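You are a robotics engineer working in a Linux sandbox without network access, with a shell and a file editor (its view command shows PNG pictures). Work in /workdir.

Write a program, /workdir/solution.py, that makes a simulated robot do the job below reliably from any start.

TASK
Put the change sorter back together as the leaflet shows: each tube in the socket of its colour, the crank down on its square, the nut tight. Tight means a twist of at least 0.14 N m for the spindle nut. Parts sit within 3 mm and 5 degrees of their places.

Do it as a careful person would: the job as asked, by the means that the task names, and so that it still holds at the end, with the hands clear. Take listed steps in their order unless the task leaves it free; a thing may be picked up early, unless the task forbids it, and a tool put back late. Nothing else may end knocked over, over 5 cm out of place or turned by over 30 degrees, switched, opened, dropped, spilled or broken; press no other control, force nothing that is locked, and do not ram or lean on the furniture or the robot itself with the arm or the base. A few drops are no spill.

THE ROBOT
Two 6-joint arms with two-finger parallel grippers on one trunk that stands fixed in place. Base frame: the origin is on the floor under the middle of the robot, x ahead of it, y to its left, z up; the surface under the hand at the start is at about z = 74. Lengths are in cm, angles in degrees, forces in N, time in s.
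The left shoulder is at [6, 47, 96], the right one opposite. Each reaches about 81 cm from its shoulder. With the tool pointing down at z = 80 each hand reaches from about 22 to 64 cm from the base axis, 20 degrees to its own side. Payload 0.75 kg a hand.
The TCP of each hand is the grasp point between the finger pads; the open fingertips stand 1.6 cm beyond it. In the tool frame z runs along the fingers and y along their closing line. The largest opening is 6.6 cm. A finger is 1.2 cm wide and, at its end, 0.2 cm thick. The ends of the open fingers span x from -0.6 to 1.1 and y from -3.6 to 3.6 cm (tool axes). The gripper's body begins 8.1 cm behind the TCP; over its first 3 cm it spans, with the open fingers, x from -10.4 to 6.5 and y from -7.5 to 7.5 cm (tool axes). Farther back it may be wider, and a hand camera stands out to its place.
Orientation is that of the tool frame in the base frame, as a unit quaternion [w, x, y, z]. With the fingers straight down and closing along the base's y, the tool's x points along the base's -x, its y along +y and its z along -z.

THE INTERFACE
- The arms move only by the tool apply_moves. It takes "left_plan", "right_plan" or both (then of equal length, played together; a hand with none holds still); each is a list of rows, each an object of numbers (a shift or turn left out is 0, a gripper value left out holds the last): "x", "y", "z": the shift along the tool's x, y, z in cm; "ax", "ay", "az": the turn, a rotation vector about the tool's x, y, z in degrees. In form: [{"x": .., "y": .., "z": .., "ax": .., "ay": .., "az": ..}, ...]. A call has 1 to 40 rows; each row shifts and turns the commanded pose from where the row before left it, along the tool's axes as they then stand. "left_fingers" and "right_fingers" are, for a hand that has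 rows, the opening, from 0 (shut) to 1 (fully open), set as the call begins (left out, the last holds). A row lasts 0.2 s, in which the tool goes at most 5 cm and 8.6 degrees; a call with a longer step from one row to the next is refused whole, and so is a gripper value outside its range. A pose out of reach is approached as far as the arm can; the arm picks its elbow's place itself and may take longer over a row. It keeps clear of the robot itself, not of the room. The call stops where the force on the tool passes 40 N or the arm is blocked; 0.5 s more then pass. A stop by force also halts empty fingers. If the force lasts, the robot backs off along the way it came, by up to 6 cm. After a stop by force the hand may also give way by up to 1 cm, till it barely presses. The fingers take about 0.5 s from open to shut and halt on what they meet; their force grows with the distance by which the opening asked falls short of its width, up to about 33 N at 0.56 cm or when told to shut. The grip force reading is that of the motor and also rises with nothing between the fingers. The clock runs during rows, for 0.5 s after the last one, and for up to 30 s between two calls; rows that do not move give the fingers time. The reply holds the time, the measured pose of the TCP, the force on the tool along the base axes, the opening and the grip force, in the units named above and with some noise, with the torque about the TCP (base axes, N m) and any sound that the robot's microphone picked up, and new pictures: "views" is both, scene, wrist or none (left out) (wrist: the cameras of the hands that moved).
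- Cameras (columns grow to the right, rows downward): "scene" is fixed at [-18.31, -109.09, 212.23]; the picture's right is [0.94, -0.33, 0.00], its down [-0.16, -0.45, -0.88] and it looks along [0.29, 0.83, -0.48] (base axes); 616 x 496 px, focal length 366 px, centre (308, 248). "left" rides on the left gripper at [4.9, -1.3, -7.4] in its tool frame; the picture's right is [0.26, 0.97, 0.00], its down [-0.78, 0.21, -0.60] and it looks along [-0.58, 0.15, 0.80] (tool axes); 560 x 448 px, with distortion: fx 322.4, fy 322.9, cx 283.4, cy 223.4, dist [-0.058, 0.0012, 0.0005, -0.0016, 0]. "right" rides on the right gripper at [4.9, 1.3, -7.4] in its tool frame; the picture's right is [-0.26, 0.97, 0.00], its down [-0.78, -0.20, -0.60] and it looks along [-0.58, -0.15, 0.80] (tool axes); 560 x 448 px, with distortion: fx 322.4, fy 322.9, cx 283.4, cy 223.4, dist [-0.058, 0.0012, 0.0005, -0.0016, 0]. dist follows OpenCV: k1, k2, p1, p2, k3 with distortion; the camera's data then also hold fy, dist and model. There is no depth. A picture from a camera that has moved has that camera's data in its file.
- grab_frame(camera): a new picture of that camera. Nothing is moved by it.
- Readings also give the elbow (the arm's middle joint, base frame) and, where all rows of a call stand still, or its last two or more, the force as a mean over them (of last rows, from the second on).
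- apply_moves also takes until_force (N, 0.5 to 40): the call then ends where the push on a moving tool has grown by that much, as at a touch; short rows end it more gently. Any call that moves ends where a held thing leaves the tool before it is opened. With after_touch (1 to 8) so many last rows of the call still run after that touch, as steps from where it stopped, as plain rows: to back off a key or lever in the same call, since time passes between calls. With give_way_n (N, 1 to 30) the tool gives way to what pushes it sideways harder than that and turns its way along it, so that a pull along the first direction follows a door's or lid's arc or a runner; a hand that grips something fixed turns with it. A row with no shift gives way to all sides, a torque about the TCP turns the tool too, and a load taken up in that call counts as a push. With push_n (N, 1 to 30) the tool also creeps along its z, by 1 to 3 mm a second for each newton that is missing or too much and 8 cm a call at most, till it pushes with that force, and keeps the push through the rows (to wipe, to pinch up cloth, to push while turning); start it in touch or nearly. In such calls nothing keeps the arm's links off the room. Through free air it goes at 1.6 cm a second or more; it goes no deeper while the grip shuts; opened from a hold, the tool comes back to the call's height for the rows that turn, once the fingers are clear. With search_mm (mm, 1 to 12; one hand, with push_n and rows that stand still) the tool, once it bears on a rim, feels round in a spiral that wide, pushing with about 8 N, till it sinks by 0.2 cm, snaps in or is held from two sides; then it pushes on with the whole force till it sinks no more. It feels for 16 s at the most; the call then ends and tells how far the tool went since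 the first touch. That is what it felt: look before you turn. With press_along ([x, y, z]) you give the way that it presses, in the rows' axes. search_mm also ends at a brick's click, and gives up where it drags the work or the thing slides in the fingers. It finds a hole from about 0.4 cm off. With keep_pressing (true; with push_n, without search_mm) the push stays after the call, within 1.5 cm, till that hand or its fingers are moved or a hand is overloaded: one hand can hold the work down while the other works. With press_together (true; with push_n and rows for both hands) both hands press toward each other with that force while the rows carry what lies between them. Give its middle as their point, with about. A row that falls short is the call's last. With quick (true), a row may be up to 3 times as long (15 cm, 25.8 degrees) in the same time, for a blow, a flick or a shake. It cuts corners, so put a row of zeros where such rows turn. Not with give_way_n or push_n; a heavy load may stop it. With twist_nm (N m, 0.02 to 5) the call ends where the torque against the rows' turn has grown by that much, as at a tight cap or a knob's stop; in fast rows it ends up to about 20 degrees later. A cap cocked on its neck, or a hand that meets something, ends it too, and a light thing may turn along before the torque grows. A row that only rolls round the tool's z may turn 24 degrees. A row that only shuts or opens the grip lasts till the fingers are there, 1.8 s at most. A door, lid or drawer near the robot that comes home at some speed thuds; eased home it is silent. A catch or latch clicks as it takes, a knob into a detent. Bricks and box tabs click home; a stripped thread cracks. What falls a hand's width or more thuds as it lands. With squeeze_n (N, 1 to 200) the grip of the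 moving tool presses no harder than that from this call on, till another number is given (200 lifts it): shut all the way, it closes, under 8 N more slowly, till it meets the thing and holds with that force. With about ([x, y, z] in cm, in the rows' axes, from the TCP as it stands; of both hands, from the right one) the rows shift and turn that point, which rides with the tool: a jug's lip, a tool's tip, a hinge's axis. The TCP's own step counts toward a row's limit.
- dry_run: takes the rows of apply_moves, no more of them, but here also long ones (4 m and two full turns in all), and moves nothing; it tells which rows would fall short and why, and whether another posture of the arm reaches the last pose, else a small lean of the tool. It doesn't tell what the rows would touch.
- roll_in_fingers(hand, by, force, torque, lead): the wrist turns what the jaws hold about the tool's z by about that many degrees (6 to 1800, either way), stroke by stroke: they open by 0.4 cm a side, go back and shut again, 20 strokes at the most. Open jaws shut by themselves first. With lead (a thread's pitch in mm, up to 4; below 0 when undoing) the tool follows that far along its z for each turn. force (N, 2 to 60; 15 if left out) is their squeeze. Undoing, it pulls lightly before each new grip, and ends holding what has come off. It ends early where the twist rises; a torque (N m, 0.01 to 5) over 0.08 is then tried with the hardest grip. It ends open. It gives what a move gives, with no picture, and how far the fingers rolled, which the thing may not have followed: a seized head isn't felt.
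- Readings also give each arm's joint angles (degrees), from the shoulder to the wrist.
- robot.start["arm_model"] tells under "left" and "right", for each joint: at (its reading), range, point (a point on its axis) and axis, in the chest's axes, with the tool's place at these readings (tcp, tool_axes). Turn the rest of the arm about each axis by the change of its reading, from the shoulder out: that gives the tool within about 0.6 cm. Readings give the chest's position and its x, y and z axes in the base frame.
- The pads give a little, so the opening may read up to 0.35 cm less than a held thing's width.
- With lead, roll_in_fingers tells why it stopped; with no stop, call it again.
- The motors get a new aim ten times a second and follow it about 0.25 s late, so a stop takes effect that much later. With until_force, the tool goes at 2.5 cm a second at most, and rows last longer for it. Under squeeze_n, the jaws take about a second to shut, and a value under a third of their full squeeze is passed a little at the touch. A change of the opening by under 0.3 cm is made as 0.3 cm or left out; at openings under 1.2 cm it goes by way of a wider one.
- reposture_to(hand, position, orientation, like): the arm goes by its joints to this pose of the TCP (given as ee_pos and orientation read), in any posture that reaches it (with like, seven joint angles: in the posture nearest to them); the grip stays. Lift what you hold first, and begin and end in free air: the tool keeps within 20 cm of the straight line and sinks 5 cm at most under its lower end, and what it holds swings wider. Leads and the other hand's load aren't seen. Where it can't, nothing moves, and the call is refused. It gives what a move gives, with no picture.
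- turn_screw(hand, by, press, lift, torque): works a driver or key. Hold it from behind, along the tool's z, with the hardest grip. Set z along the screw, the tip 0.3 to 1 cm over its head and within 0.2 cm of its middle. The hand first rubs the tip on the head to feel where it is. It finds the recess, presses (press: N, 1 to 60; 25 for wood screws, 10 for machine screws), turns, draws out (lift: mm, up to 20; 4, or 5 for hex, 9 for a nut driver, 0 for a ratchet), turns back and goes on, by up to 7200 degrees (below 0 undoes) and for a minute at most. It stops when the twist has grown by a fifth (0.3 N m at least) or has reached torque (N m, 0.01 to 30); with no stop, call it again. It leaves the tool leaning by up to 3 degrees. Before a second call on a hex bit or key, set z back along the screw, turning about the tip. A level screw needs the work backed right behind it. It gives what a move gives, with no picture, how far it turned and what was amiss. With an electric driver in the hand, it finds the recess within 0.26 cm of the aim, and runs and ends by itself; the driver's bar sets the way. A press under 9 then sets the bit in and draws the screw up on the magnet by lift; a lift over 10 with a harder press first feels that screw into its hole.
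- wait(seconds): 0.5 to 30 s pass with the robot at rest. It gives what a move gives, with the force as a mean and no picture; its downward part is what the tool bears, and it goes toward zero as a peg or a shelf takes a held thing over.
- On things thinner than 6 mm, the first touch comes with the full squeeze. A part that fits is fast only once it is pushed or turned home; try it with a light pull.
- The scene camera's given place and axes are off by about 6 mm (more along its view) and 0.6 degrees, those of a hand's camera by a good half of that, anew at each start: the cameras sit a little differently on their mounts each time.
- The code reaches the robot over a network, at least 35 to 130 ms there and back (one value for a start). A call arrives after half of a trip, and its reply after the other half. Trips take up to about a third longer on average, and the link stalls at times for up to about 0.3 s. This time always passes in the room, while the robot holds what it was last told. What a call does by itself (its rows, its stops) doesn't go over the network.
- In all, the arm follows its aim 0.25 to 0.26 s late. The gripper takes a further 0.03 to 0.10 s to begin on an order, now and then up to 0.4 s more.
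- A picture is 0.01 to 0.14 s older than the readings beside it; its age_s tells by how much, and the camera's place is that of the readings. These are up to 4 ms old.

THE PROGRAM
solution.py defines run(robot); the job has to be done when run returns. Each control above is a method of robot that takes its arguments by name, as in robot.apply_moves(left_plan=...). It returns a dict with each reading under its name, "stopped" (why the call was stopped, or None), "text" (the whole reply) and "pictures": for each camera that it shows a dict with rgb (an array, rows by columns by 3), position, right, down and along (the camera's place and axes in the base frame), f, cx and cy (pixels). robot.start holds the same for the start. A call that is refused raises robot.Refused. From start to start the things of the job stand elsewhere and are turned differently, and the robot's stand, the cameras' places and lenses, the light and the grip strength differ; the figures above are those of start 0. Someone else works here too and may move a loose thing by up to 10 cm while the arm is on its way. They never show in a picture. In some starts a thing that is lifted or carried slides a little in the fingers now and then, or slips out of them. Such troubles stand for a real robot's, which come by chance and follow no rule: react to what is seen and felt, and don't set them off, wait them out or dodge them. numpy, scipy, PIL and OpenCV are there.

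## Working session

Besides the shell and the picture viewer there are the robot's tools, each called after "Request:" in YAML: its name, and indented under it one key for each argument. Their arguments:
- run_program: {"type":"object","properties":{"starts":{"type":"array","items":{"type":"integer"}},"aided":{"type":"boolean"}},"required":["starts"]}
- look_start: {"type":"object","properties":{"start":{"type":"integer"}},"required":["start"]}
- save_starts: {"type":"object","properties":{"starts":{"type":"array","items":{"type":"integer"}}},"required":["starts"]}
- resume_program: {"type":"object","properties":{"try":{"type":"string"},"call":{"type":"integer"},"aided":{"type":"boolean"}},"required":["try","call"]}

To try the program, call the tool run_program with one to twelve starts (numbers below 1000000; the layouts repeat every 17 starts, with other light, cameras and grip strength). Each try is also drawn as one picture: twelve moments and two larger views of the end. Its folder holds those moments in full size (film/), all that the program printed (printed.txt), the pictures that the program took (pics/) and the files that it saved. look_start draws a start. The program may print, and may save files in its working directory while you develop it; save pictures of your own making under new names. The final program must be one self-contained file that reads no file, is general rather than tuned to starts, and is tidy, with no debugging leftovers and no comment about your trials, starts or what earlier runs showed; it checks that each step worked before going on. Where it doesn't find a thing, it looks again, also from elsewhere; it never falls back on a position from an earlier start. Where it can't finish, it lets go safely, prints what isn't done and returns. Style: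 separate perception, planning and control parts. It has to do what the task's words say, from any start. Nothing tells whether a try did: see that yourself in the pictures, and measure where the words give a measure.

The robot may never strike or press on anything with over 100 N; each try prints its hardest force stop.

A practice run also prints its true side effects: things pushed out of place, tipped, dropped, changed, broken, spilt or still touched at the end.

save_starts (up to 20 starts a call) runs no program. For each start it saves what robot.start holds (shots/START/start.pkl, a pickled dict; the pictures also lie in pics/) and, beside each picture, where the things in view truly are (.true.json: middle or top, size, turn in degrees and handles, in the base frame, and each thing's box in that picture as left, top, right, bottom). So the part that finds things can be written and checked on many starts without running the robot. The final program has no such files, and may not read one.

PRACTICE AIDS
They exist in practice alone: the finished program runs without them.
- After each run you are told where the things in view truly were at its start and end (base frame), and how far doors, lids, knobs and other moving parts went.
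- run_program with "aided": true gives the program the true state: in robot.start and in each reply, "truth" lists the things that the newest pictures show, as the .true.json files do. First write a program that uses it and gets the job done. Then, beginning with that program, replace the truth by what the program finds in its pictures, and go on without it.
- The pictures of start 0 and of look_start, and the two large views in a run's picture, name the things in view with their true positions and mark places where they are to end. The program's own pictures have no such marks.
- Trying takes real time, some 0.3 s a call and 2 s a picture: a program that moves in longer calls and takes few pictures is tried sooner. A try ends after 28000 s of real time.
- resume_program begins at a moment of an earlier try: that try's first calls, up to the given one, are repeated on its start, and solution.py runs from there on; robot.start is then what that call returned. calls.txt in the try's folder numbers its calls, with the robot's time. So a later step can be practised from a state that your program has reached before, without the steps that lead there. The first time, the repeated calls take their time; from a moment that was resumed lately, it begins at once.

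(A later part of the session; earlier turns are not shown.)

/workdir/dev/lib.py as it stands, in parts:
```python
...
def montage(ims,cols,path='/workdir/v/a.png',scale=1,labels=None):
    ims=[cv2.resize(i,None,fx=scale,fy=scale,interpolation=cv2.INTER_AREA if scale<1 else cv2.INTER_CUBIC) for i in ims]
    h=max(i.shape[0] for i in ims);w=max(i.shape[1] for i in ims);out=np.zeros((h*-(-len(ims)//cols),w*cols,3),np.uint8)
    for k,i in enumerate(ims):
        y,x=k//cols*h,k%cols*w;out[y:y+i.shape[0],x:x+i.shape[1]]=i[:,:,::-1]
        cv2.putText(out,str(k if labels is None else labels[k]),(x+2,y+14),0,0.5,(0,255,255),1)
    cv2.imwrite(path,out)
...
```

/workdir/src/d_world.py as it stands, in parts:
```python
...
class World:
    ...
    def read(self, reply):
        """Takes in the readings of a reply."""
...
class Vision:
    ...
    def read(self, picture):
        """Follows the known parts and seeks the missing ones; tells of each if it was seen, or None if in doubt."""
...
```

```bash
cd /workdir; cat src/j_assembly.py
```

```text
# =============================================================================
# Control: the steps of the job
# =============================================================================

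class Assembly:
    """Takes each part to its seat, in the leaflet's order."""

    ATTEMPTS, TRIES_TO_A_GRASP = 16, 3
    SHIELD_TIPS = np.arange(-48, 49, 6)

    def __init__(self, bench):
        self.bench, self.world = bench, bench.world

    def prepare(self):
        for arm in self.bench.arms.values():
            arm.take_over()
        self.bench.look(*HANDS)
        self.bench.survey()
        self.bench.front = min(self.bench.points_on(name, 200)[:, 0].min() for name in PARTS)

    def is_seated(self, name, seat):
        """Whether a part is, as last seen, down on a seat all round."""
        if not (self.world.knows(name) and self.world.knows(seat.host)) or self.world.holders[name] in HANDS:
            return False
        part, offset = PARTS[name], inverse(seat.pose) @ self.world.pose(name, seat.host)
        offset = shift(z=np.clip(-offset[2, 3], 0, seat.thread)) @ offset
        level = part.key[1][2]
        points = [(0, 0, level), *product(*zip(part.shape.low[:2], part.shape.high[:2]), [level])]
        moves = transform(offset, np.array(points)) - points
        return (np.abs(moves[:, 2]).max() < 0.4 and np.linalg.norm(moves[0]) < 0.5
                and abs(wrap(yaw_of(offset), seat.turns)) < 10)

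    def plan(self, name, failures):
        """The transfer that takes a part to its seat, or nearer to it, after these grasps have failed."""
        bench, world, seat = self.bench, self.world, SEATS[name]
        part, pose, obstacles = shunning(PARTS[name], failures), world.pose(name), bench.obstacles(without=[name])
        linkages, fallen = world.linkages.values(), lean_of(pose) > FALLEN
        any_way = part._replace(grasps=[*part.grasps, *part.righting.grasps])
        if name == 'disc':
            seat = looking_ahead(linkages, world.pose(seat.host), seat, PARTS['crank'], SEATS['crank'])
        task = pose, world.pose(seat.host), seat, obstacles
        if name == 'shield':
            task = linkages, any_way if fallen else part, *task, self.SHIELD_TIPS
            direct = plan_transfer(*task)
            if direct.cost < 25:
                return direct
            best = cheapest([direct, plan_passing(*task)])
            if best.hand is None and fallen:
                return plan_transfer(*task[:3], world.pose('stand'), STAND_SEAT, *task[5:])
            return best
        direct = plan_transfer(linkages, part, *task)
        if direct.cost < 9 and not fallen:
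            return direct
        detour = NO_TRANSFER if fallen else plan_relay(linkages, part, *task, bench.random)
        if detour.hand is None and (fallen or direct.hand is None):
            detour = plan_righting(linkages, any_way, pose, obstacles, bench.random)
        return detour if detour.cost + 3 * (not fallen) < direct.cost else direct

    def take_hold(self, name, transfer):
        """Shuts the fingers on a part; returns its pose in the hand."""
        bench, world, hand, grasp = self.bench, self.world, transfer.hand, transfer.grasp
        arm, linkage, holder = bench.arms[hand], world.linkages[hand], world.holders[name]
        note('pick', name, hand, transfer.cost, 'lean %.0f tip %.0f' % (180 - lean_of(grasp.pose), transfer.tip), transfer.seat and transfer.seat.host)

        def taken():
            return world.pose(name) @ transfer.offset @ tipping(grasp, transfer.tip)

        def tool(back):
            return taken() @ grasp.pose @ shift(z=-back)

        def check(seen):
            if not seen:
                raise Trouble(f'the {name} is not where it was')
            costs = station_costs(linkage, [grasp], taken()[None], LIFT, bench.obstacles(without=[name]), leeway=0.2)
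            if np.isinf(costs):
                raise Trouble(f'the {name} has been moved')

        postures = linkage.solve(np.array([tool(APPROACH), tool(0)]))
        if holder not in HANDS:
            bench.make_way(hand, postures)
        if not bench.travel(hand, postures[0], grasp.opening, holder not in HANDS):
            raise Trouble(f'no way to the {name}')
        seen = name in bench.look(hand)
        bench.vision.misses[name] += not seen
        check(seen)
        bench.glide(hand, tool(3.5))
        bench.look(hand)
        check(not bench.vision.misses[name])
        bench.settle(hand, tool(1.0), 0.15, tries=2)
        bench.glide(hand, tool(0), 0.4, learn=False)
        miss = pose_twist(inverse(world.pose(hand)) @ tool(0)) * [1, 0, 1, 0, 1, 0]
        if transfer.tip:
            if lean_of(world.pose(name)) > FALLEN:
                arm.shut(10)
            x, y, z = ((world.pose(name) @ transfer.offset - taken()) @ grasp.hinge)[:3, 3]
            bench.glide(hand, shift(x, y, max(z, 0)) @ tool(0), 0.5, learn=False)
        arm.shut()
        note('grip', name, arm.opening, grasp.width, miss)
        if not max(grasp.width - 0.6, 0.08) < arm.opening < grasp.width + 0.35:
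            bench.vision.misses[name] += 1
            raise Trouble(f'the fingers missed the {name}')
        return twist_pose(miss) @ inverse(grasp.pose)

    def pick(self, name, transfer):
        """Takes hold of a part and lifts it clear."""
        bench, world, hand, grasp = self.bench, self.world, transfer.hand, transfer.grasp
        holder = world.holders[name]
        world.put(name, hand, self.take_hold(name, transfer), 0)
        pivot = adjoint(shift(*grasp.pose[:3, 3]))
        world.loosen(name, world.play(name, 0.15, 0.04) + pivot @ covariance(0, (0, 0, PARTS[name].swivel)) @ pivot.T)
        if holder in HANDS:
            bench.arms[holder].set_fingers(grasp.opening)
            bench.back_off(holder)
        else:
            way = world.pose(name) @ grasp.hinge if transfer.tip else np.eye(4)
            bench.glide(hand, shift(*LIFT * way[:3, 2]) @ world.pose(hand), 1.0)
        bench.look(hand)

    def pass_on(self, name, meeting, transfer):
        """Holds a part out at this pose, where the other hand takes it."""
        giver = self.world.holders[name]
        if not self.bench.travel(giver, self.world.linkages[giver].solve(meeting @ self.world.pose(giver, name))):
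            raise Trouble(f'no way to pass the {name} on')
        self.bench.look(giver)
        self.pick(name, transfer)

    def change_hands(self, name):
        """Passes a held part to the other hand, for a better grasp; tells if there was a way."""
        world, hand, seat = self.world, self.world.holders[name], SEATS[name]
        transfer = plan_meeting(world.linkages[hand], [Transfer(0, hand, grasp_on(world, name))],
                                world.linkages[OTHER_HAND[hand]], PARTS[name], world.pose(seat.host), seat,
                                self.bench.obstacles(without=[name]), 60)
        note('change hands', name, transfer.cost)
        if transfer.passing:
            self.pass_on(name, *transfer.passing)
        return bool(transfer.passing)

    def deliver(self, name, seat):
        """Takes a held part to a seat; if its grasp is no good for that, back to the table or to the other hand."""
        delivery = Delivery(self.bench, name, seat)
        if np.isinf(delivery.cost):
            delivery = Delivery(self.bench, name, self.parking(name))
        if np.isinf(delivery.cost) and self.change_hands(name):
            return
        delivery.approach()
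        checkpoint('hover ' + name)
        try:
            delivery.insert()
        except Trouble as trouble:
            note('trouble in seat', trouble)
            if self.grips(delivery.hand, name):
                delivery.rise_to(rise_over(delivery.seat))
                raise
        delivery.release()
        self.confirm(delivery)

    def confirm(self, delivery):
        """Looks, if need be from several sides, whether a part has gone into its place."""
        bench, name = self.bench, delivery.name
        seen = name in bench.look(*delivery.cameras)
        for hand in (delivery.hand, OTHER_HAND[delivery.hand], delivery.hand):
            note('released', name, seen, pose_twist(delivery.offset()), self.is_seated(name, delivery.seat))
            if seen and (delivery.seat.host == 'table' or self.is_seated(name, delivery.seat)):
                return
            delivery.expect(0.5)
            seen = bench.inspect(hand, name)
        if not seen:
            bench.vision.lose(name)

    def parking(self, name, as_it_hangs=False):
        """A seat where a held part can be left, the right way up or just as it hangs."""
        if name == 'shield' and not as_it_hangs:
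            return STAND_SEAT
        part, pose, obstacles = PARTS[name], self.world.pose(name), self.bench.obstacles(without=[name])
        seats = table_seats(part, (*part.righting.tilts, *part.righting.sides), obstacles, self.bench.random, 20,
                            shift(*-pose[:3, 3]) @ pose if as_it_hangs else np.eye(4))
        linkage = self.world.linkages[self.world.holders[name]]
        parked = plan_set_down(linkage, grasp_on(self.world, name), seats, obstacles)
        if np.isinf(parked.cost):
            raise Trouble(f'no room to set the {name} down')
        return parked.seat

    def grips(self, hand, name):
        thinnest = min(grasp.width for grasp in (*PARTS[name].grasps, *PARTS[name].righting.grasps))
        return self.bench.arms[hand].opening > max(thinnest - 0.6, 0.08)

    def recover(self):
        """Brings the hands, and what is known of them, back to a safe state."""
        bench, world = self.bench, self.world
        for hand, arm in bench.arms.items():
            arm.hold()
            for name in bench.held(hand):
                if not self.grips(hand, name):
                    bench.vision.lose(name)
            room = bench.obstacles().arm_clearance(world.linkages[hand], arm.joints, bench.carried(hand))
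            if room < 1.5 and not bench.held(hand):
                arm.set_fingers(min(arm.opening + 1.0, FULL_OPENING))
                bench.back_off(hand)

    def drag(self, drag):
        """Draws the base along by one of its posts."""
        bench, world, hand = self.bench, self.world, drag.transfer.hand
        bench.make_way(hand, world.linkages[hand].solve(drag.places @ drag.transfer.grasp.pose))
        self.take_hold('base', drag.transfer)
        grip = world.pose(hand, 'base')
        try:
            if gap(world.pose('base'), drag.places[0])[0] > 0.8:
                raise Trouble('the base has been moved')
            tools = world.pose('base') @ inverse(drag.places[0]) @ drag.places @ grip
            bench.arms[hand].follow(bench.reach(hand, tools), learn=False)
            note('dragged', pose_twist(inverse(tools[-1]) @ world.pose(hand)), bench.arms[hand].reply[hand + '_force'])
            bench.glide(hand, world.pose(hand), learn=False)
        finally:
            world.put('base', 'table', upright(world.pose(hand) @ inverse(grip)), on_table(1.0, 5))
            bench.arms[hand].set_fingers(drag.transfer.grasp.opening)
            bench.back_off(hand)
        if not bench.inspect(hand, 'base'):
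            bench.vision.lose('base')
        note('base', world.knows('base') and pose_twist(inverse(drag.places[-1]) @ world.pose('base')))

    def clear_away(self, name, places):
        """Moves a part to a spot on the table that the base does not pass on its way through these places."""
        obstacles = self.bench.obstacles(without=[name])
        # Hung under the table, the base takes up the spots and hinders no hand.
        obstacles.bodies += [(PARTS['base'].shape, place @ DOWN) for place in places[::-3]]
        transfer = plan_righting(self.world.linkages.values(), PARTS[name], self.world.pose(name),
                                 obstacles, self.bench.random)
        if transfer.hand is None:
            raise Trouble(f'no room for the {name}')
        self.pick(name, transfer)
        self.deliver(name, transfer.seat)

    def load(self):
        """The base and the parts on it, by name, as bodies in its frame."""
        return {name: (PARTS[name].shape, self.world.pose(name, 'base')) for name in self.world.parts()
                if 'base' in (name, self.world.holders[name])}

    def move_base(self, ease):
        """Draws the base nearer and round if this measure of its pose is below 0."""
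        bench, world = self.bench, self.world
        for _ in range(self.ATTEMPTS):
            try:
                bench.survey()
                note('facing', world.pose('base')[:2, 3], yaw_of(world.pose('base')), ease(world.pose('base')))
                if ease(world.pose('base')) > 0:
                    return
                for name in bench.held('left') + bench.held('right'):
                    self.deliver(name, self.parking(name))
                bench.survey()
                load = self.load()
                loose = {name: (PARTS[name].shape, world.pose(name)) for name in SEATS if name not in (*load, 'shield')}
                drag = plan_drag(world.linkages.values(), world.pose('base'), ease, load.values(), loose,
                                 bench.obstacles(without=[*load, *loose]))
                if drag.places is None:
                    return
                if drag.blockers:
                    self.clear_away(drag.blockers[0], drag.places)
                else:
                    self.drag(drag)
            except Trouble as trouble:
                print(f'While moving the base: {trouble}.')
                note('trouble', trouble)
                self.recover()

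    def bring_within_reach(self, name):
        """Looks again at a part that offers no grasp and, if it lies on the base, moves the base for it."""
        bench, world, part = self.bench, self.world, PARTS[name]
        hand = 'left' if world.pose(name)[1, 3] > 0 else 'right'
        if not any(bench.inspect(hand, name) for _ in range(2)):
            return bench.vision.lose(name)
        middle = transform(world.pose(name, 'base'), part.shape.centre[None])[0]
        if (np.abs(middle) < PARTS['base'].shape.high).all() and 'rail' not in bench.vision.fitted:
            world.hand_over(name, 'base', 0)
            others = Obstacles(0, [body for other, body in self.load().items() if other != name])
            self.move_base(ease_of_rider(world.linkages.values(), part, world.pose(name, 'base'), others))

    def find_square(self):
        """Looks how the disc stands, since it turns freely on the spindle."""
        bench, world = self.bench, self.world
        points = transform(world.pose('disc'), HUB_SQUARE.samples)
        hands = sorted(HANDS, key=lambda hand: np.linalg.norm(world.pose(hand)[:3, 3] - points[0]))
        for hand, may_stay in zip([*hands[:1], *hands], (True, False, False)):
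            if bench.view(hand, points, np.ones(len(points)), NEAR_VIEW._replace(may_stay=may_stay)):
                bench.look(hand)
                if bench.vision.find_square(bench.pictures[0]):
                    return

    def refit_tubes(self):
        """Sets in again any tube that has been knocked in its socket, for as long as the rail is not on."""
        bench, vision = self.bench, self.bench.vision
        for name in TUBES:
            if (name in vision.fitted and self.world.holders.get('rail') != 'base' and vision.misses[name]
                    and not any(bench.inspect(hand, name) for hand in HANDS) and vision.misses[name] > 1):
                print(f'The {name} is no longer in its place.')
                del vision.fitted[name]
                vision.lose(name)
                self.fit(name)

    def fit(self, name):
        """Works on a part, from wherever it is found to be, until it is seen in its seat."""
        bench, world, seat, tries, failures = self.bench, self.world, SEATS[name], 0, []
        for _ in range(self.ATTEMPTS):
            try:
                if not any(map(bench.held, HANDS)):
                    self.refit_tubes()
                bench.survey()
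                if self.is_seated(name, SEATS[name]):
                    world.hand_over(name, SEATS[name].host, 0)
                    if SEATS[name].thread:
                        Tightening(bench).run()
                    bench.vision.fitted[name] = world.pose(name, 'base')
                    return
                if name in TUBES:
                    self.move_base(ease_of_seats)
                if world.holders[name] not in HANDS:
                    if name == 'crank':
                        self.find_square()
                    transfer = self.plan(name, failures)
                    if transfer.hand is None:
                        self.bring_within_reach(name)
                        raise Trouble('there was no grasp for it')
                    seat, tries = transfer.seat, 0
                    failures.append(transfer.grasp)
                    self.pick(name, transfer)
                    failures.clear()
                    if transfer.passing:
                        self.pass_on(name, *transfer.passing)
                if tries:
                    world.unsettle(0.3)
                tries += 1
                self.deliver(name, seat if tries <= self.TRIES_TO_A_GRASP else self.parking(name))
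            except Trouble as trouble:
                print(f'While fitting the {name}: {trouble}.')
                note('trouble', trouble)
                self.recover()
        raise Defeat(f'the {name} could not be fitted')

    def centre_crank(self):
        """Puts the crank square on the disc again if it has been turned since it was fitted."""
        turned = yaw_of(inverse(self.bench.vision.fitted['crank']) @ self.world.pose('crank', 'base'))
        note('crank turned', turned)
        for _ in range(3 if abs(turned) > 2 else 0):
            try:
                self.bench.survey()
                return Centring(self.bench).run()
            except Trouble as trouble:
                print(f'While centring the crank: {trouble}.')
                self.recover()

    def withdraw(self):
        """Sets down what the hands still hold, and takes them clear of the work."""
        self.bench.wary = False
        for attempt in range(5):
            try:
                self.recover()
                for hand in HANDS:
                    for name in self.bench.held(hand):
                        self.deliver(name, self.parking(name, attempt > 1))
                if not any(map(self.bench.held, HANDS)) and all([self.bench.rest(hand) for hand in HANDS]):
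                    return
            except Trouble as trouble:
                print(f'While clearing the hands: {trouble}.')

    def run(self):
        """Does the job as far as it can; returns the parts that are not fitted."""
        pending = list(SEATS)
        try:
            self.prepare()
            checkpoint('surveyed')
            self.move_base(ease_of_seats)
            pending[:len(TUBES)] = plan_order(self.world.linkages.values(), self.world.pose('base'))
            for name in list(pending):
                self.fit(name)
                pending.remove(name)
                checkpoint('done ' + name)
            self.centre_crank()
            for hand in HANDS:
                self.bench.inspect(hand, 'base')
        except (Trouble, Defeat) as reason:
            print(f'Stopped: {reason}.')
        self.withdraw()
        return [name for name, seat in SEATS.items()
                if name in pending or self.bench.vision.misses[name] > 2 or not self.is_seated(name, seat)]


def run(robot):
    undone = Assembly(Workbench(robot)).run()
    print('Not done: ' + ', '.join(undone) + '.' if undone else 'The change sorter is together and its nut is tight.')
```

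```bash
cd /workdir; cat src/g_workbench.py src/f_control.py
```

```text
# =============================================================================
# Control: both arms, with their cameras, among the parts
# =============================================================================

class Workbench:
    """Looks, and moves either hand clear of everything that is known to be on the table."""

    SURVEY_VIEWS = 36

    def __init__(self, robot):
        self.robot = robot
        self.world = World(robot.start)
        self.vision = Vision(self.world, robot.start)
        self.arms = {hand: Arm(robot, hand, self.world.read) for hand in HANDS}
        self.random = np.random.default_rng(1)
        self.pictures = []
        self.front = -np.inf    # the least x to which the table is known to reach
        self.wary = True        # whether to keep above wherever a missing part might stand

    def held(self, hand):
        return [name for name in self.world.parts() if self.world.holders[name] == hand]

    def held_points(self, hand):
        """Points, in the tool's axes, all over what a hand holds."""
        points = [transform(self.world.pose(name, hand), PARTS[name].shape.samples) for name in self.held(hand)]
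        return np.vstack([np.zeros((0, 3)), *points])

    def missing(self):
        return [name for name in PARTS if not self.world.knows(name)]

    def obstacles(self, hand=None, without=(), ahead=()):
        """What may be in the way of a hand, with the postures ahead of the other; with no hand, the things alone."""
        world, table = self.world, self.world.pose('table')
        bodies = [(PARTS[name].shape, world.pose(name)) for name in world.parts()
                  if name not in without and world.holders[name] != hand]
        bodies += [(LEAFLET, table), (PLINTH, np.eye(4))]
        if self.missing() and self.wary:
            height = max(PARTS[name].shape.high[2] for name in self.missing()) + 0.5
            bodies.append((Shape(9, Box((17, 95), (-70, 70), (0, height), GLASS)), table))
            bodies += [(Shape(9, Box(*zip(PARTS[name].shape.low, PARTS[name].shape.high), GLASS)), pose)
                       for name, pose in self.vision.last_poses.items() if name in self.missing()]
        balls = None
        if hand:
            other = OTHER_HAND[hand]
            postures = np.vstack([world.joints[other], *ahead])
            centres, radii = world.linkages[other].balls(postures, hand_balls(world.openings[other], coarse=True))
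            balls = np.concatenate(centres), np.tile(radii, len(postures))
        return Obstacles(table[2, 3], bodies, balls, self.front)

    def carried(self, hand, opening=None):
        """Balls, in the tool's axes, that cover a hand and what it holds."""
        fingers = hand_balls(max(opening or 0, self.world.openings[hand]))
        return np.vstack([fingers, np.pad(self.held_points(hand), [(0, 0), (0, 1)], constant_values=0.2)])

    def look(self, *hands):
        """Takes and reads pictures; returns the names of the parts that were seen."""
        reply = self.robot.apply_moves(views='wrist', **{hand + '_plan': [{}] for hand in hands})
        for arm in self.arms.values():
            arm.note(reply)
        for name in self.held('left') + self.held('right'):
            self.world.loosen(name, self.world.play(name, 0.04))
        self.pictures = [self.vision.develop(hand, reply['pictures'][hand]) for hand in hands]
        if self.vision.rough:
            return self.vision.get_bearings(reply, self.pictures)
        return self.vision.update(self.pictures)

    def make_way(self, hand, postures):
        """Sends the other arm to rest if it is near any of these postures."""
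        if self.crowded(hand, postures):
            self.rest(OTHER_HAND[hand])

    def crowded(self, hand, joints):
        other_arm = Obstacles(0, [], self.obstacles(hand).balls)
        return other_arm.arm_clearance(self.world.linkages[hand], joints, self.carried(hand)).min() < 1.0

    def travel(self, hand, goal, opening=None, yield_way=True):
        """Takes an arm round the obstacles to these joint angles; tells if there was a way."""
        arm, linkage = self.arms[hand], self.world.linkages[hand]
        route = None
        if not self.crowded(hand, goal):
            route = plan_route(linkage, arm.joints, goal, self.carried(hand, opening), self.obstacles(hand))
        if route is None:
            return yield_way and self.rest(OTHER_HAND[hand]) and self.travel(hand, goal, opening, False)
        path = []
        for leg, (first, second) in enumerate(zip([arm.joints, *route], route)):
            if np.abs(second - first).max() > 0.01:
                line = linkage.line(first, second, 2.2 if leg in (0, len(route) - 1) else 4.2, 7.4)
                path += [(first + line[0]) / 2, *line[:-1], (np.vstack([first, line])[-2] + second) / 2, second]
        fingers = {} if opening is None or self.held(hand) else {hand + '_fingers': opening / FULL_OPENING}
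        arm.follow(path or [goal], **fingers)
        return True

    def rest(self, hand):
        return self.travel(hand, resting_joints(self.world.linkages[hand]), yield_way=False)

    def line_to(self, hand, pose, step):
        """Joint angles that take a tool straight to a pose."""
        start = self.world.pose(hand)
        twist = pose_twist(inverse(start) @ pose)
        count = int(np.max(np.divide(gap(start, pose), [step, 3 * step]))) + 1
        return self.reach(hand, np.array([start @ twist_pose(twist * (i + 1) / count) for i in range(count)]))

    def reach(self, hand, tools, tolerance=0.4):
        """Joint angles that bring a tool this near to each of the poses."""
        linkage = self.world.linkages[hand]
        path = np.clip(linkage.solve(tools, JOINT_LOW[2]), JOINT_LOW - 4, JOINT_HIGH + 1)
        if np.linalg.norm((linkage.tool(path) - tools)[..., :3, 3], axis=-1).max() > tolerance:
            raise Trouble(f'the {hand} hand cannot reach far enough')
        return path

    def back_off(self, hand):
        """Draws a hand back along its fingers, or as nearly so as it can."""
        tools = self.world.pose(hand) @ shift(z=-np.arange(1, APPROACH + 0.1))
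        self.arms[hand].follow(self.reach(hand, tools, np.inf))

    def glide(self, hand, pose, step=1.5, **options):
        self.arms[hand].follow(self.line_to(hand, pose, step), **options)

    def settle(self, hand, pose, tolerance, point=(0, 0, 0), tries=3):
        """Glides to a pose, and corrects until a point of the tool is near enough its place."""
        for _ in range(tries):
            self.glide(hand, pose)
            if gap(pose @ shift(*point), self.world.pose(hand) @ shift(*point))[0] < tolerance:
                break

    def view(self, hand, points, weights, style, across=None, opening=FULL_OPENING, ahead=()):
        """Brings a hand's camera to where it sees the points; tells if it got there."""
        here = self.arms[hand].joints
        views = plan_view(self.world.linkages[hand], here, self.vision.lenses[hand], self.held_points(hand),
                          points, weights, style, self.obstacles(hand, ahead=ahead), self.random, across)
        return any(np.allclose(joints, here) or self.travel(hand, joints, opening, False) for joints in views)

    def points_on(self, name, count):
        points = transform(self.world.pose(name), PARTS[name].shape.samples)
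        return points[::len(points) // count + 1]

    def inspect(self, hand, name, style=CLOSE_VIEW):
        """Looks closely at a part; tells if it was seen."""
        points = self.points_on(name, 80)
        return self.view(hand, points, np.ones(len(points)), style) and name in self.look(hand)

    def coverage(self, picture, spots):
        """How well, from 0 to 1, a picture would show a part that stood on each of the spots."""
        camera = self.world.pose(picture.hand + ' camera')
        local = transform(inverse(camera), np.array([spots, spots + [0, 0, 5]]))
        ranges = np.linalg.norm(local[0], axis=1)
        return (picture.lens.sees(local, picture.cover, 25).all(0) * np.minimum(45 / ranges, 1) ** 2
                * (camera[2, 3] - spots[:, 2] > 0.66 * ranges) * ~self.obstacles().hides(spots, camera[:3, 3]))

    def lose_missed(self):
        """Gives up the places of parts that are no longer seen there; of a holder before what it holds."""
        world, vision = self.world, self.vision
        for name in world.parts():
            if (world.knows(name) and vision.misses[name] >= 2 and name not in vision.fitted
                    and world.holders[name] not in HANDS):
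                vision.lose(name)

    def survey(self):
        """Looks over the table from changing places until every part on it is accounted for."""
        spots = TABLE_SPOTS + [0, 0, TABLE_LEVEL + 1.5]
        spots = spots[LEAFLET.distance(TABLE_SPOTS) > 0]
        coverage = np.zeros(len(spots))
        for count in range(self.SURVEY_VIEWS):
            self.lose_missed()
            if not (self.vision.rough or self.missing()):
                return
            points, weights, style, across = spots, 0.3 ** coverage, SURVEY_VIEW, None
            for name, pose in self.vision.last_poses.items():
                if name in self.missing():
                    weights = np.where(np.linalg.norm(spots[:, :2] - pose[:2, 3], axis=1) < 14,
                                       13 * 0.3 ** coverage, weights)
            for search in list(self.vision.searches.values())[:count % 9 < 6 and self.world.knows('base')]:
                points = transform(self.world.pose('table'), search.likely_places(200))
                weights, style = np.ones(len(points)), SEARCH_VIEW
                across = self.world.pose(self.pictures[0].hand + ' camera')[:3, 3]
            shares = {hand: weights * np.interp(points[:, 1] * SIDE[hand], [-16, 0], [1e-6, 1]) for hand in HANDS}
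            if count % 3 == 0:
                hand = max(HANDS, key=lambda hand: shares[hand].sum() / (5 if self.held(hand) else 1))
                self.rest(OTHER_HAND[hand])
            self.view(hand, points, shares[hand], style, across, FULL_OPENING - 1.2 * (count % 2))
            self.look(hand)
            coverage += self.coverage(self.pictures[0], spots)
            if points is spots:
                coverage += 0.15 * shares[hand] / shares[hand].max()
        raise Defeat('not found: ' + ', '.join(self.missing()))


# =============================================================================
# Control
# =============================================================================

HARDEST = 200       # the squeeze that sets the fingers no limit


class Trouble(Exception):
    """A step did not go as planned, and may be tried again."""


class Defeat(Exception):
    """The job cannot be finished."""


class Arm:
    """Drives one soft arm in joint angles, making up for its sag and its friction."""

    SAG = np.array([0, 1.3, 0.5, 0, 0, 0])
    FRICTION = np.array([0.25, 0.3, 0.3, 0.2, 0.25, 0.2])
    LOADED_FRICTION = np.array([0, 0.5, 0.25, 0, 0, 0])
    MOST_LAG = np.array([1.0, 0.4])
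    COMMAND_LOW = np.array([-174, -103, 15, -174, -104, -174])
    COMMAND_HIGH = np.array([174, 69.8, 177, 174, 125, 174])

    def __init__(self, robot, hand, on_reply):
        self.robot, self.hand, self.on_reply = robot, hand, on_reply
        self.nominal = Linkage(hand)
        # By joint: what its sag and its friction differ from the model, and the covariance of the two.
        self.lags = np.zeros((6, 2))
        self.lag_spread = np.tile(np.diag([0.3, 0.15]) ** 2, (6, 1, 1))
        self.reply, self.opening = robot.start, robot.start[hand + '_gripper_width']
        self.command = self.joints = read_joints(hand, robot.start)

    def note(self, reply):
        self.reply, self.joints = reply, read_joints(self.hand, reply)
        self.opening = reply[self.hand + '_gripper_width']
        self.on_reply(reply)

    def _command_for(self, joints, heading=0):
        loads = joint_loads(joints)
        sag = self.SAG * loads + self.lags[:, 0]
        friction = self.FRICTION + self.LOADED_FRICTION * np.abs(loads) + self.lags[:, 1]
        return np.clip(joints - sag + friction * heading, self.COMMAND_LOW, self.COMMAND_HIGH)

    def _learn(self, start, goal, heading):
        """Corrects each moved joint's sag and friction by where it came to rest."""
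        travel, miss, stretch = np.abs(goal - start), self.joints - goal, self.nominal.stretch(goal)
        # A nearly straight arm stops short of stretching out, which tells nothing about its joints.
        miss -= np.interp(goal[2], [40, 55], [1, 0]) * (miss @ stretch) * stretch
        self.lag_spread += np.diag([0.2, 0.06]) ** 2 * min(travel[:5].max() / 40 + 0.004, 1)
        for joint in np.flatnonzero(np.abs(heading) == 1):
            row, spread = np.array([1, -heading[joint]]), self.lag_spread[joint]
            gain = spread @ row / (row @ spread @ row + 0.17 ** 2)
            lags = self.lags[joint] + gain * np.clip(miss[joint], -1, 1)
            self.lags[joint] = np.clip(lags, -self.MOST_LAG, self.MOST_LAG)
            self.lag_spread[joint] -= np.outer(gain, row @ spread)

    def take_over(self):
        """Sets the commanded pose outright, to where it holds the arm as it stands."""
        self.command = self._command_for(self.joints)
        pose = self.nominal.tool(self.command)
        orientation = np.roll(Rotation.from_matrix(pose[:3, :3]).as_quat(), 1)
        try:
            self.note(self.robot.reposture_to(hand=self.hand, position=pose[:3, 3].tolist(),
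                                              orientation=orientation.tolist()))
        except self.robot.Refused:
            self.command = self.joints

    def _rows_to(self, command):
        """Rows from the last commanded pose to this one."""
        rows = []
        for joints in self.nominal.line(self.command, command, 4.8, 8.3):
            twist = pose_twist(inverse(self.nominal.tool(self.command)) @ self.nominal.tool(joints))
            values = np.r_[twist[:3], np.degrees(twist[3:])].tolist()
            rows.append(dict(zip(('x', 'y', 'z', 'ax', 'ay', 'az'), values)))
            self.command = joints
        return rows

    def _send(self, rows, **options):
        for first in range(0, len(rows), 40):
            last = first + 40 >= len(rows)
            chosen = {key: value for key, value in options.items() if last or key != 'views'}
            try:
                self.note(self.robot.apply_moves(**{self.hand + '_plan': rows[first:first + 40]}, **chosen))
                stop = self.reply['stopped'] or ('out of reach' in self.reply['text'] and 'a row fell short')
            except self.robot.Refused as refusal:
                stop = refusal
            if stop:
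                self.take_over()
                raise Trouble(f'the {self.hand} arm was stopped ({stop})')

    def follow(self, path, dwell=1, learn=True, relax=True, **options):
        """Moves through these joint angles, one to a row, then eases off so that no joint creeps on."""
        start, rows, heading = self.joints, [], np.zeros(6)
        for previous, joints in zip([start, *path], path):
            heading = np.clip(heading + (joints - previous) / 0.12, -1, 1)
            rows += self._rows_to(self._command_for(joints, heading))
        rows += [{}] * dwell
        if relax:
            rows += self._rows_to(self._command_for(path[-1]))
        self._send(rows, **options)
        if learn:
            self._learn(start, path[-1], heading)

    def hold(self, rows=1, **options):
        """Stands still for some rows."""
        self._send([{}] * rows, **options)

    def set_fingers(self, opening, **options):
        self.hold(3, **{self.hand + '_fingers': min(opening / FULL_OPENING, 1.0)}, **options)

    def shut(self, squeeze=HARDEST):
        self.set_fingers(0, squeeze_n=squeeze)

    def twist(self):
        """The torque about the vertical on the tool, with the joints' friction in it."""
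        return self.reply[self.hand + '_wrist_torque'][2]
```

```bash
cd /workdir; cat src/c_robot.py; cat dev/lib.py; cat dev/e28.py; ls runs/071_start461 runs/071_start461/pics | tail -30; tail -20 runs/071_start461/calls.txt; tail -20 runs/071_start462/calls.txt
```

```text
# =============================================================================
# Model of the robot
# =============================================================================

HANDS = ('left', 'right')
OTHER_HAND = {'left': 'right', 'right': 'left'}
SIDE = {'left': 1, 'right': -1}
SHOULDER = {'left': np.array([6, 47, 96.0]), 'right': np.array([6, -47, 96.0])}
ELBOW_OFFSET, LINK_LENGTH, HAND_LENGTH = 5.955, 30.0, 19.975
UPPER_ARM, KINK = np.hypot(ELBOW_OFFSET, LINK_LENGTH), np.arctan2(ELBOW_OFFSET, LINK_LENGTH)
JOINT_AXES = 'zyyzyz'
LINKS = [shift(), shift(ELBOW_OFFSET, 0, LINK_LENGTH), shift(z=LINK_LENGTH),
         shift(), shift(), shift(z=HAND_LENGTH)]
# The working range keeps away from the joint stops and the singular postures.
JOINT_LOW = np.array([-110, -70, 25, -120, 8, -170.0])
JOINT_HIGH = np.array([110, 70, 150, 120, 123, 170.0])
# Torque, in N cm, that bends each joint by a degree.
JOINT_STIFFNESS = np.array([140, 140, 140, 35, 35, 35])
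FULL_OPENING, PAD_MIDDLE = 6.6, (0, 0, 0.7)
CAMERA_MOUNT = {'left': twist_pose([4.8351, -1.3047, -7.3153, -0.5433, -0.4182, 1.2638]),
                'right': twist_pose([4.8365, 1.3097, -7.4198, -0.4483, -0.5821, 1.7600])}

# Sections of a finger: z, then the spans in x and, from the pad outward, in y.
FINGER_SECTIONS = np.array([[1.62, -0.26, 0.74, 0.00, 0.15], [-3.5, -2.10, 1.80, 0.50, 2.47],
                            [-4.4, -2.50, 2.60, 0.55, 2.55], [-5.1, -2.70, 2.65, 0.55, 2.55],
                            [-7.3, -2.00, 1.90, 0.55, 2.55]])
# Balls that cover the gripper's body and the wrist: x, y, z, radius.
BODY_BALLS = np.array(
    [(x, y, -8.6, 1.8) for x in (-1.1, 1.5) for y in np.linspace(-6.4, 6.4, 7)]
    + [(x, y, z, 1.7) for x, z in ((5.4, -8.0), (4.0, -9.5)) for y in (-1.4, 1.4)]
    + [(x, y, -11.7, 2.7) for x in (-9.7, -7.2, -4.7) for y in (-1.0, 1.0)]
    + [(-0.7, 0, -12.0, 3.6), (0, 0, -16.0, 4.0), (0, 0, -20.0, 4.2)])
# The plate that both arms stand on.
PLINTH = Shape(9, Box((-30, 18.5), (-70, 70), (70, 82.5), BLACK))


def joint_margin(joints):
    """Degrees left to the nearest end of the working range."""
    return np.minimum(joints - JOINT_LOW, JOINT_HIGH - joints).min(-1)


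def spare_reach(joints):
    """How much farther from the shoulder the wrist can go."""
    def reach(elbow):
        return (UPPER_ARM + LINK_LENGTH) * np.cos((np.radians(elbow) - KINK) / 2)

    return reach(JOINT_LOW[2]) - reach(joints[..., 2])


def joint_loads(joints):
    """Lever of the arm's weight at each joint, as a share of its greatest."""
    q = np.radians(np.moveaxis(joints, -1, 0))
    upper, fore = np.sin(q[1] + 0.2), np.sin(q[1] + q[2])
    reach = np.cos(q[1] + q[2]) * np.cos(q[3]) * np.sin(q[4]) + fore * np.cos(q[4])
    roll = -fore * np.sin(q[3]) * np.sin(q[4])
    pitch = fore * np.cos(q[3]) * np.cos(q[4]) + np.cos(q[1] + q[2]) * np.sin(q[4])
    return np.stack([0 * fore, 0.55 * upper + 0.38 * fore + 0.07 * reach,
                     0.85 * fore + 0.15 * reach, roll, pitch, 0 * fore], -1)


def finger_corners(opening, levels):
    """Corners of both fingers' sections at these levels, as finger x level x corner x 3."""
    z, *spans = FINGER_SECTIONS[::-1].T
    x_low, x_high, y_low, y_high = (np.interp(levels, z, span) for span in spans)
    corners = np.array([[x, y + opening / 2, levels]
                        for x in (x_low, (x_low + x_high) / 2, x_high) for y in (y_low, y_high)])
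    corners = corners.transpose(2, 0, 1)
    return np.stack([corners, corners * [1, -1, 1]])


def hand_balls(opening, coarse=False):
    """Balls, in the tool's axes, that cover the whole hand."""
    if coarse:
        middles = finger_corners(opening, np.array([0.8, -2, -5])).mean(2).reshape(-1, 3)
        return np.vstack([np.c_[middles, [0.9, 1.8, 2.5] * 2], BODY_BALLS])
    tips = finger_corners(opening, np.r_[1.62:-3:-0.65, -3.5:-7.5:-0.9]).reshape(-1, 3)
    return np.vstack([np.c_[tips, np.interp(-tips[:, 2], [-1.6, 1, 5], [0, 0.05, 0.4])], BODY_BALLS])


def joint_twists(frames):
    """Twist of the tool, in base axes, for one degree of each joint."""
    axes = [frame[:3, 'xyz'.index(axis)] for frame, axis in zip(frames, JOINT_AXES)]
    points = [frame[:3, 3] for frame in frames]
    return np.radians(np.c_[np.cross(points, axes), axes].T)


class Linkage:
    """Relates an arm's joint readings to the poses of its links."""

    def __init__(self, hand):
        self.hand = hand
        # By joint: a fixed offset, a give in proportion to its load, and a passing flex.
        self.errors = np.zeros((3, 6))

    def _error(self, joints):
        offsets, give, flex = self.errors
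        return offsets + give * joint_loads(joints) + flex

    def chain(self, joints):
        """Frames of the six joints, and the tool's pose."""
        frames, pose = [], shift(*SHOULDER[self.hand])
        for axis, angle, link in zip(JOINT_AXES, np.moveaxis(joints + self._error(joints), -1, 0), LINKS):
            frames.append(pose @ turn(axis, angle))
            pose = frames[-1] @ link
        return frames, pose

    def tool(self, joints):
        return self.chain(joints)[1]

    def solve(self, pose, least_elbow=0):
        """Joint angles that come nearest to a pose, or to each of an array of poses."""
        wrist = pose[..., :3, 3] - HAND_LENGTH * pose[..., :3, 2] - SHOULDER[self.hand]
        cosine = ((wrist ** 2).sum(-1) - UPPER_ARM ** 2 - LINK_LENGTH ** 2) / (2 * UPPER_ARM * LINK_LENGTH)
        bend = np.maximum(np.arccos(np.clip(cosine, -1, 1)), np.radians(least_elbow) - KINK)
        waist = np.degrees(np.arctan2(wrist[..., 1], wrist[..., 0]))
        shoulder = np.degrees(np.arctan2(np.hypot(wrist[..., 0], wrist[..., 1]), wrist[..., 2]) - KINK
                              - np.arctan2(LINK_LENGTH * np.sin(bend), UPPER_ARM + LINK_LENGTH * np.cos(bend)))
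        elbow = np.degrees(bend + KINK)
        rest = turn('y', -shoulder - elbow) @ turn('z', -waist) @ pose
        angles = np.stack([waist, shoulder, elbow, np.degrees(np.arctan2(rest[..., 1, 2], rest[..., 0, 2])),
                           lean_of(rest), np.degrees(np.arctan2(rest[..., 2, 1], -rest[..., 2, 0]))], -1)
        return angles - self._error(angles - self.errors[0])

    def stretch(self, joints):
        """The way of the joints, as a unit vector, that takes the wrist straight away from the shoulder."""
        frames = self.chain(joints)[0]
        outward = unit(frames[3][:3, 3] - SHOULDER[self.hand])
        return unit(np.linalg.lstsq(joint_twists(frames), np.r_[outward, 0, 0, 0], rcond=None)[0])

    def balls(self, joints, carried):
        """Centres and radii of balls on the arm's links and of those that the tool carries."""
        frames, tool = self.chain(joints)
        shoulder, elbow, wrist = (frames[i][..., None, :3, 3] for i in (1, 2, 3))
        share = np.linspace(0, 1, 7)[:-1, None]
        centres = [transform(tool, carried[:, :3]), elbow + share * (wrist - elbow),
                   shoulder + share[3:] * (elbow - shoulder)]
        return np.concatenate(centres, -2), np.r_[carried[:, 3], np.full(9, 4.0)]

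    def bend(self, joints, point):
        """Degrees by which each joint has to be led ahead to press down with 1 N at a point."""
        twists = np.degrees(joint_twists(self.chain(joints)[0]))
        return -(twists[2] + np.cross(twists[3:].T, point)[:, 2]) / JOINT_STIFFNESS

    def line(self, start, goal, step, angle_step):
        """Joint angles in a straight line to the goal, so close that the tool moves a step at most."""
        tools = self.tool(np.linspace(start, goal, 9))
        moves = [gap(a, b) for a, b in zip(tools, tools[1:])]
        count = int(8 * (np.max(moves, 0) / [step, angle_step]).max()) + 1
        return np.linspace(start, goal, count + 1)[1:]


def read_joints(hand, reply):
    """Joint angles that best fit all of a reply's rounded readings."""
    waist, shoulder, _, elbow, roll, pitch, spin = reply[hand + '_joint angles']
    sign = -SIDE[hand]
    joints = np.array([sign * waist, shoulder, elbow, sign * roll, pitch, sign * spin])
    frames, tool = Linkage(hand).chain(joints)
    twists = joint_twists(frames)
    rows, misses = [np.eye(6) / 0.04], [np.zeros(6)]
    for key, point, used, spread in (('_ee_pos', tool[:3, 3], 6, 0.01),
                                     ('_elbow', frames[2][:3, 3], 2, 0.04)):
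        motion = twists[:3] + np.cross(twists[3:].T, point).T
        rows.append(motion * (np.arange(6) < used) / spread)
        misses.append((reply[hand + key] - point) / spread)
    return joints + np.linalg.lstsq(np.vstack(rows), np.concatenate(misses), rcond=None)[0]
"""dev: loads the src modules into one namespace"""
import os;os.environ['OMP_NUM_THREADS']=os.environ['OPENBLAS_NUM_THREADS']='1'
import glob,sys,time,pickle
sys.path.insert(0,'/workdir/dev')
for _f in sorted(glob.glob('/workdir/src/*.py')): exec(compile(open(_f).read(),_f,'exec'))
np.set_printoptions(precision=2,suppress=True,linewidth=200)
TRUE={'change sorter base':'base','front shield':'shield','coin rail':'rail','hopper bowl':'bowl','pocket disc':'disc','hand crank':'crank','spindle nut':'nut','shield stand':'stand'}
def true_poses(things):
    out={}
    for t in things:
        n=TRUE.get(t['name'],t['name']);T=shift(*t['centre'][:2],t['foot_top_z'][0])@turn('z',t['yaw'])
        out[n]=T@{'bowl':shift(y=0.45),'crank':shift(x=-0.88)}.get(n,shift())
    if 'shield' in out and 'stand' not in out: out['stand']=out['shield']@shift(z=-.4)
    return out
def layout(s):
    import json
    return true_poses([t for c in ('scene','left','right') for t in json.load(open(f'/workdir/shots/{s%17}/pics/000_{c}.true.json'))['things']])
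def records(run):
    d=run if os.path.isdir(str(run)) else glob.glob('/workdir/runs/%s*'%run)[0]
    out=[]
    with open(d+'/rec.pkl','rb') as f:
        while True:
            try: x=pickle.load(f)
            except (EOFError,pickle.UnpicklingError): break
            if x[0]!='note' and x[2].get('pictures'):
                for v in x[2]['pictures'].values(): v['rgb']=cv2.imdecode(v['rgb'],1)
            out.append(x)
    return out
def montage(ims,cols,path='/workdir/v/a.png',scale=1,labels=None):
    ims=[cv2.resize(i,None,fx=scale,fy=scale,interpolation=cv2.INTER_AREA if scale<1 else cv2.INTER_CUBIC) for i in ims]
    h=max(i.shape[0] for i in ims);w=max(i.shape[1] for i in ims);out=np.zeros((h*-(-len(ims)//cols),w*cols,3),np.uint8)
    for k,i in enumerate(ims):
        y,x=k//cols*h,k%cols*w;out[y:y+i.shape[0],x:x+i.shape[1]]=i[:,:,::-1]
        cv2.putText(out,str(k if labels is None else labels[k]),(x+2,y+14),0,0.5,(0,255,255),1)
    cv2.imwrite(path,out)
def views(run):
    """(hand, reply) of each wrist picture"""
    return [(h,x[2]) for x in records(run) if x[0]!='note' and x[2].get('pictures') for h in x[2]['pictures'] if h!='scene']
def overlay(pic,items,scale=2):
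    im=np.clip(pic.image*135,0,255).astype(np.uint8);im=cv2.resize(im,None,fx=scale,fy=scale,interpolation=cv2.INTER_CUBIC)
    for k,(sh,T) in enumerate(items):
        t=trace(sh,T,pic,[x for j,x in enumerate(items) if j!=k])
        for p,w in zip(t.pixels,t.weights): cv2.circle(im,tuple(np.round(((p+0.5)*scale-0.5)*16).astype(int)),10,(255,255,0) if w>.5 else (255,0,255),-1,cv2.LINE_AA,4)
    return im
def overlay_world(world,pic,scale=2): return overlay(pic,[(PARTS[n].shape,world.pose(n,pic.hand+' camera')) for n in world.parts()],scale)
def plot(series,w=560,h=300,title=''):
    """series: list of (x,y,colour)"""
    X=np.concatenate([s[0] for s in series]);Y=np.concatenate([s[1] for s in series]);im=np.full((h,w,3),255,np.uint8)
    x0,x1,y0,y1=X.min(),X.max()+1e-9,Y.min(),Y.max()+1e-9
    for x,y,c in series:
        P=np.c_[(np.array(x)-x0)/(x1-x0)*(w-20)+10,h-10-(np.array(y)-y0)/(y1-y0)*(h-30)].astype(np.int32)
        cv2.polylines(im,[P],False,c,1)
        for p in P: cv2.circle(im,tuple(map(int,p)),2,c,-1)
    cv2.putText(im,'%s x %.2f..%.2f y %.2f..%.2f'%(title,x0,x1,y0,y1),(30,14),0,.45,(0,0,0),1);return im
def load_job(run,n=None):
    """job as it was after the look at call n (or the last), and that look's pictures"""
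    R=records(run);G={'Workbench':type('W',(),{'look':0}),'np':np}
    looks=[(i,x[2]) for i,x in enumerate(R) if x[0]=='note' and x[1]=='look' and (n is None or x[2]['n']<=n)];i,L=looks[-1]
    src=open('/workdir/dev/rec.py').read();src=src[src.index('def _restore'):src.index('def checkpoint')];exec(src,globals())
    reply=[x for x in R[:i] if x[0]=='apply_moves'][-1][2]
    class Rb: start=reply
    j=_restore(Rb,L['state']);pics=[j.bench.vision.develop(h,reply['pictures'][h]) for h in HANDS if h in reply['pictures']];j.bench.pictures=pics
    return j,pics
def note(*a): print(*[np.r_[x[:3],np.degrees(x[3:])] if isinstance(x,np.ndarray) and x.shape==(6,) else x for x in a])
def checkpoint(*a): pass
# dev: full job with logs; resumes
RESUME={}
def run(robot):
    try:
        if robot.start['clock']>5:
            import re
            r,n,todo=RESUME[int(re.search(r'start(\d+)',_os.getcwd()).group(1))]
            j=begin(robot,(r,n));j.bench.vision.searches={}
            for a in j.bench.arms.values(): a.take_over()
            j.recover()
            if j.bench.vision.searches: j.bench.look('right')
            try:
                for n in todo: j.fit(n);checkpoint('done '+n)
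            except (Trouble,Defeat) as e: note('TROUBLE',e)
            j.withdraw()
        else:
            undone=begin(robot).run();note('UNDONE',undone);print('undone',undone)
    except Exception: note(_tb.format_exc());print('CRASH')
169_left.json
169_left.png
173_left.json
173_left.png
178_left.json
178_left.png
182_left.json
182_left.png
187_left.json
187_left.png
191_left.json
191_left.png
196_left.json
196_left.png
200_left.json
200_left.png
205_left.json
205_left.png
209_left.json
209_left.png
214_left.json
214_left.png
218_left.json
218_left.png
222_left.json
222_left.png
227_left.json
227_left.png
231_left.json
231_left.png
181 519.7 s apply_moves
182 520.4 s apply_moves
183 521.8 s apply_moves
184 522.5 s apply_moves
185 532.5 s apply_moves
186 533.3 s apply_moves
187 534.6 s apply_moves
188 535.3 s apply_moves
189 544.1 s apply_moves
190 544.8 s apply_moves
191 546.1 s apply_moves
192 546.9 s apply_moves
193 555.8 s apply_moves
194 556.6 s apply_moves
195 557.9 s apply_moves
196 558.6 s apply_moves
197 559.4 s apply_moves
198 560.1 s apply_moves
199 565.6 s apply_moves
200 567.3 s apply_moves
478 1167.4 s apply_moves
479 1169.0 s apply_moves
480 1173.0 s apply_moves
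481 1173.8 s apply_moves
482 1178.9 s apply_moves
483 1179.6 s apply_moves
484 1188.2 s apply_moves
485 1188.9 s apply_moves
486 1197.2 s apply_moves
487 1198.0 s apply_moves
488 1202.9 s apply_moves
489 1203.7 s apply_moves
490 1206.2 s apply_moves
491 1206.9 s apply_moves
492 1207.9 s apply_moves
493 1208.6 s apply_moves
494 1209.4 s apply_moves
495 1210.1 s apply_moves
496 1214.7 s apply_moves
497 1216.6 s apply_moves
```

```bash
cd /workdir; cat > dev/t461.py <<'E'
exec(open('/workdir/dev/lib.py').read())
import sys
def mont(run,n=9):
    fs=sorted(glob.glob(f'/workdir/runs/{run}/pics/*.png'))[-n*2::2]
    montage([cv2.imread(f)[:,:,::-1] for f in fs],3,'/workdir/v/'+sys.argv[2]+'.png',1,[os.path.basename(f) for f in fs])
mont(sys.argv[1],6)
E
python3 dev/t461.py 071_start461 a; python3 dev/t461.py 071_start462 b; ls runs/071_start461 runs/071_start461/film
```

```text
runs/071_start461:
calls.txt
film
film.png
pics
printed.txt
solution.py

runs/071_start461/film:
00_0s.png
01_24s.png
02_45s.png
03_99s.png
04_123s.png
05_162s.png
06_197s.png
07_256s.png
08_302s.png
09_405s.png
10_481s.png
11_567s.png
```

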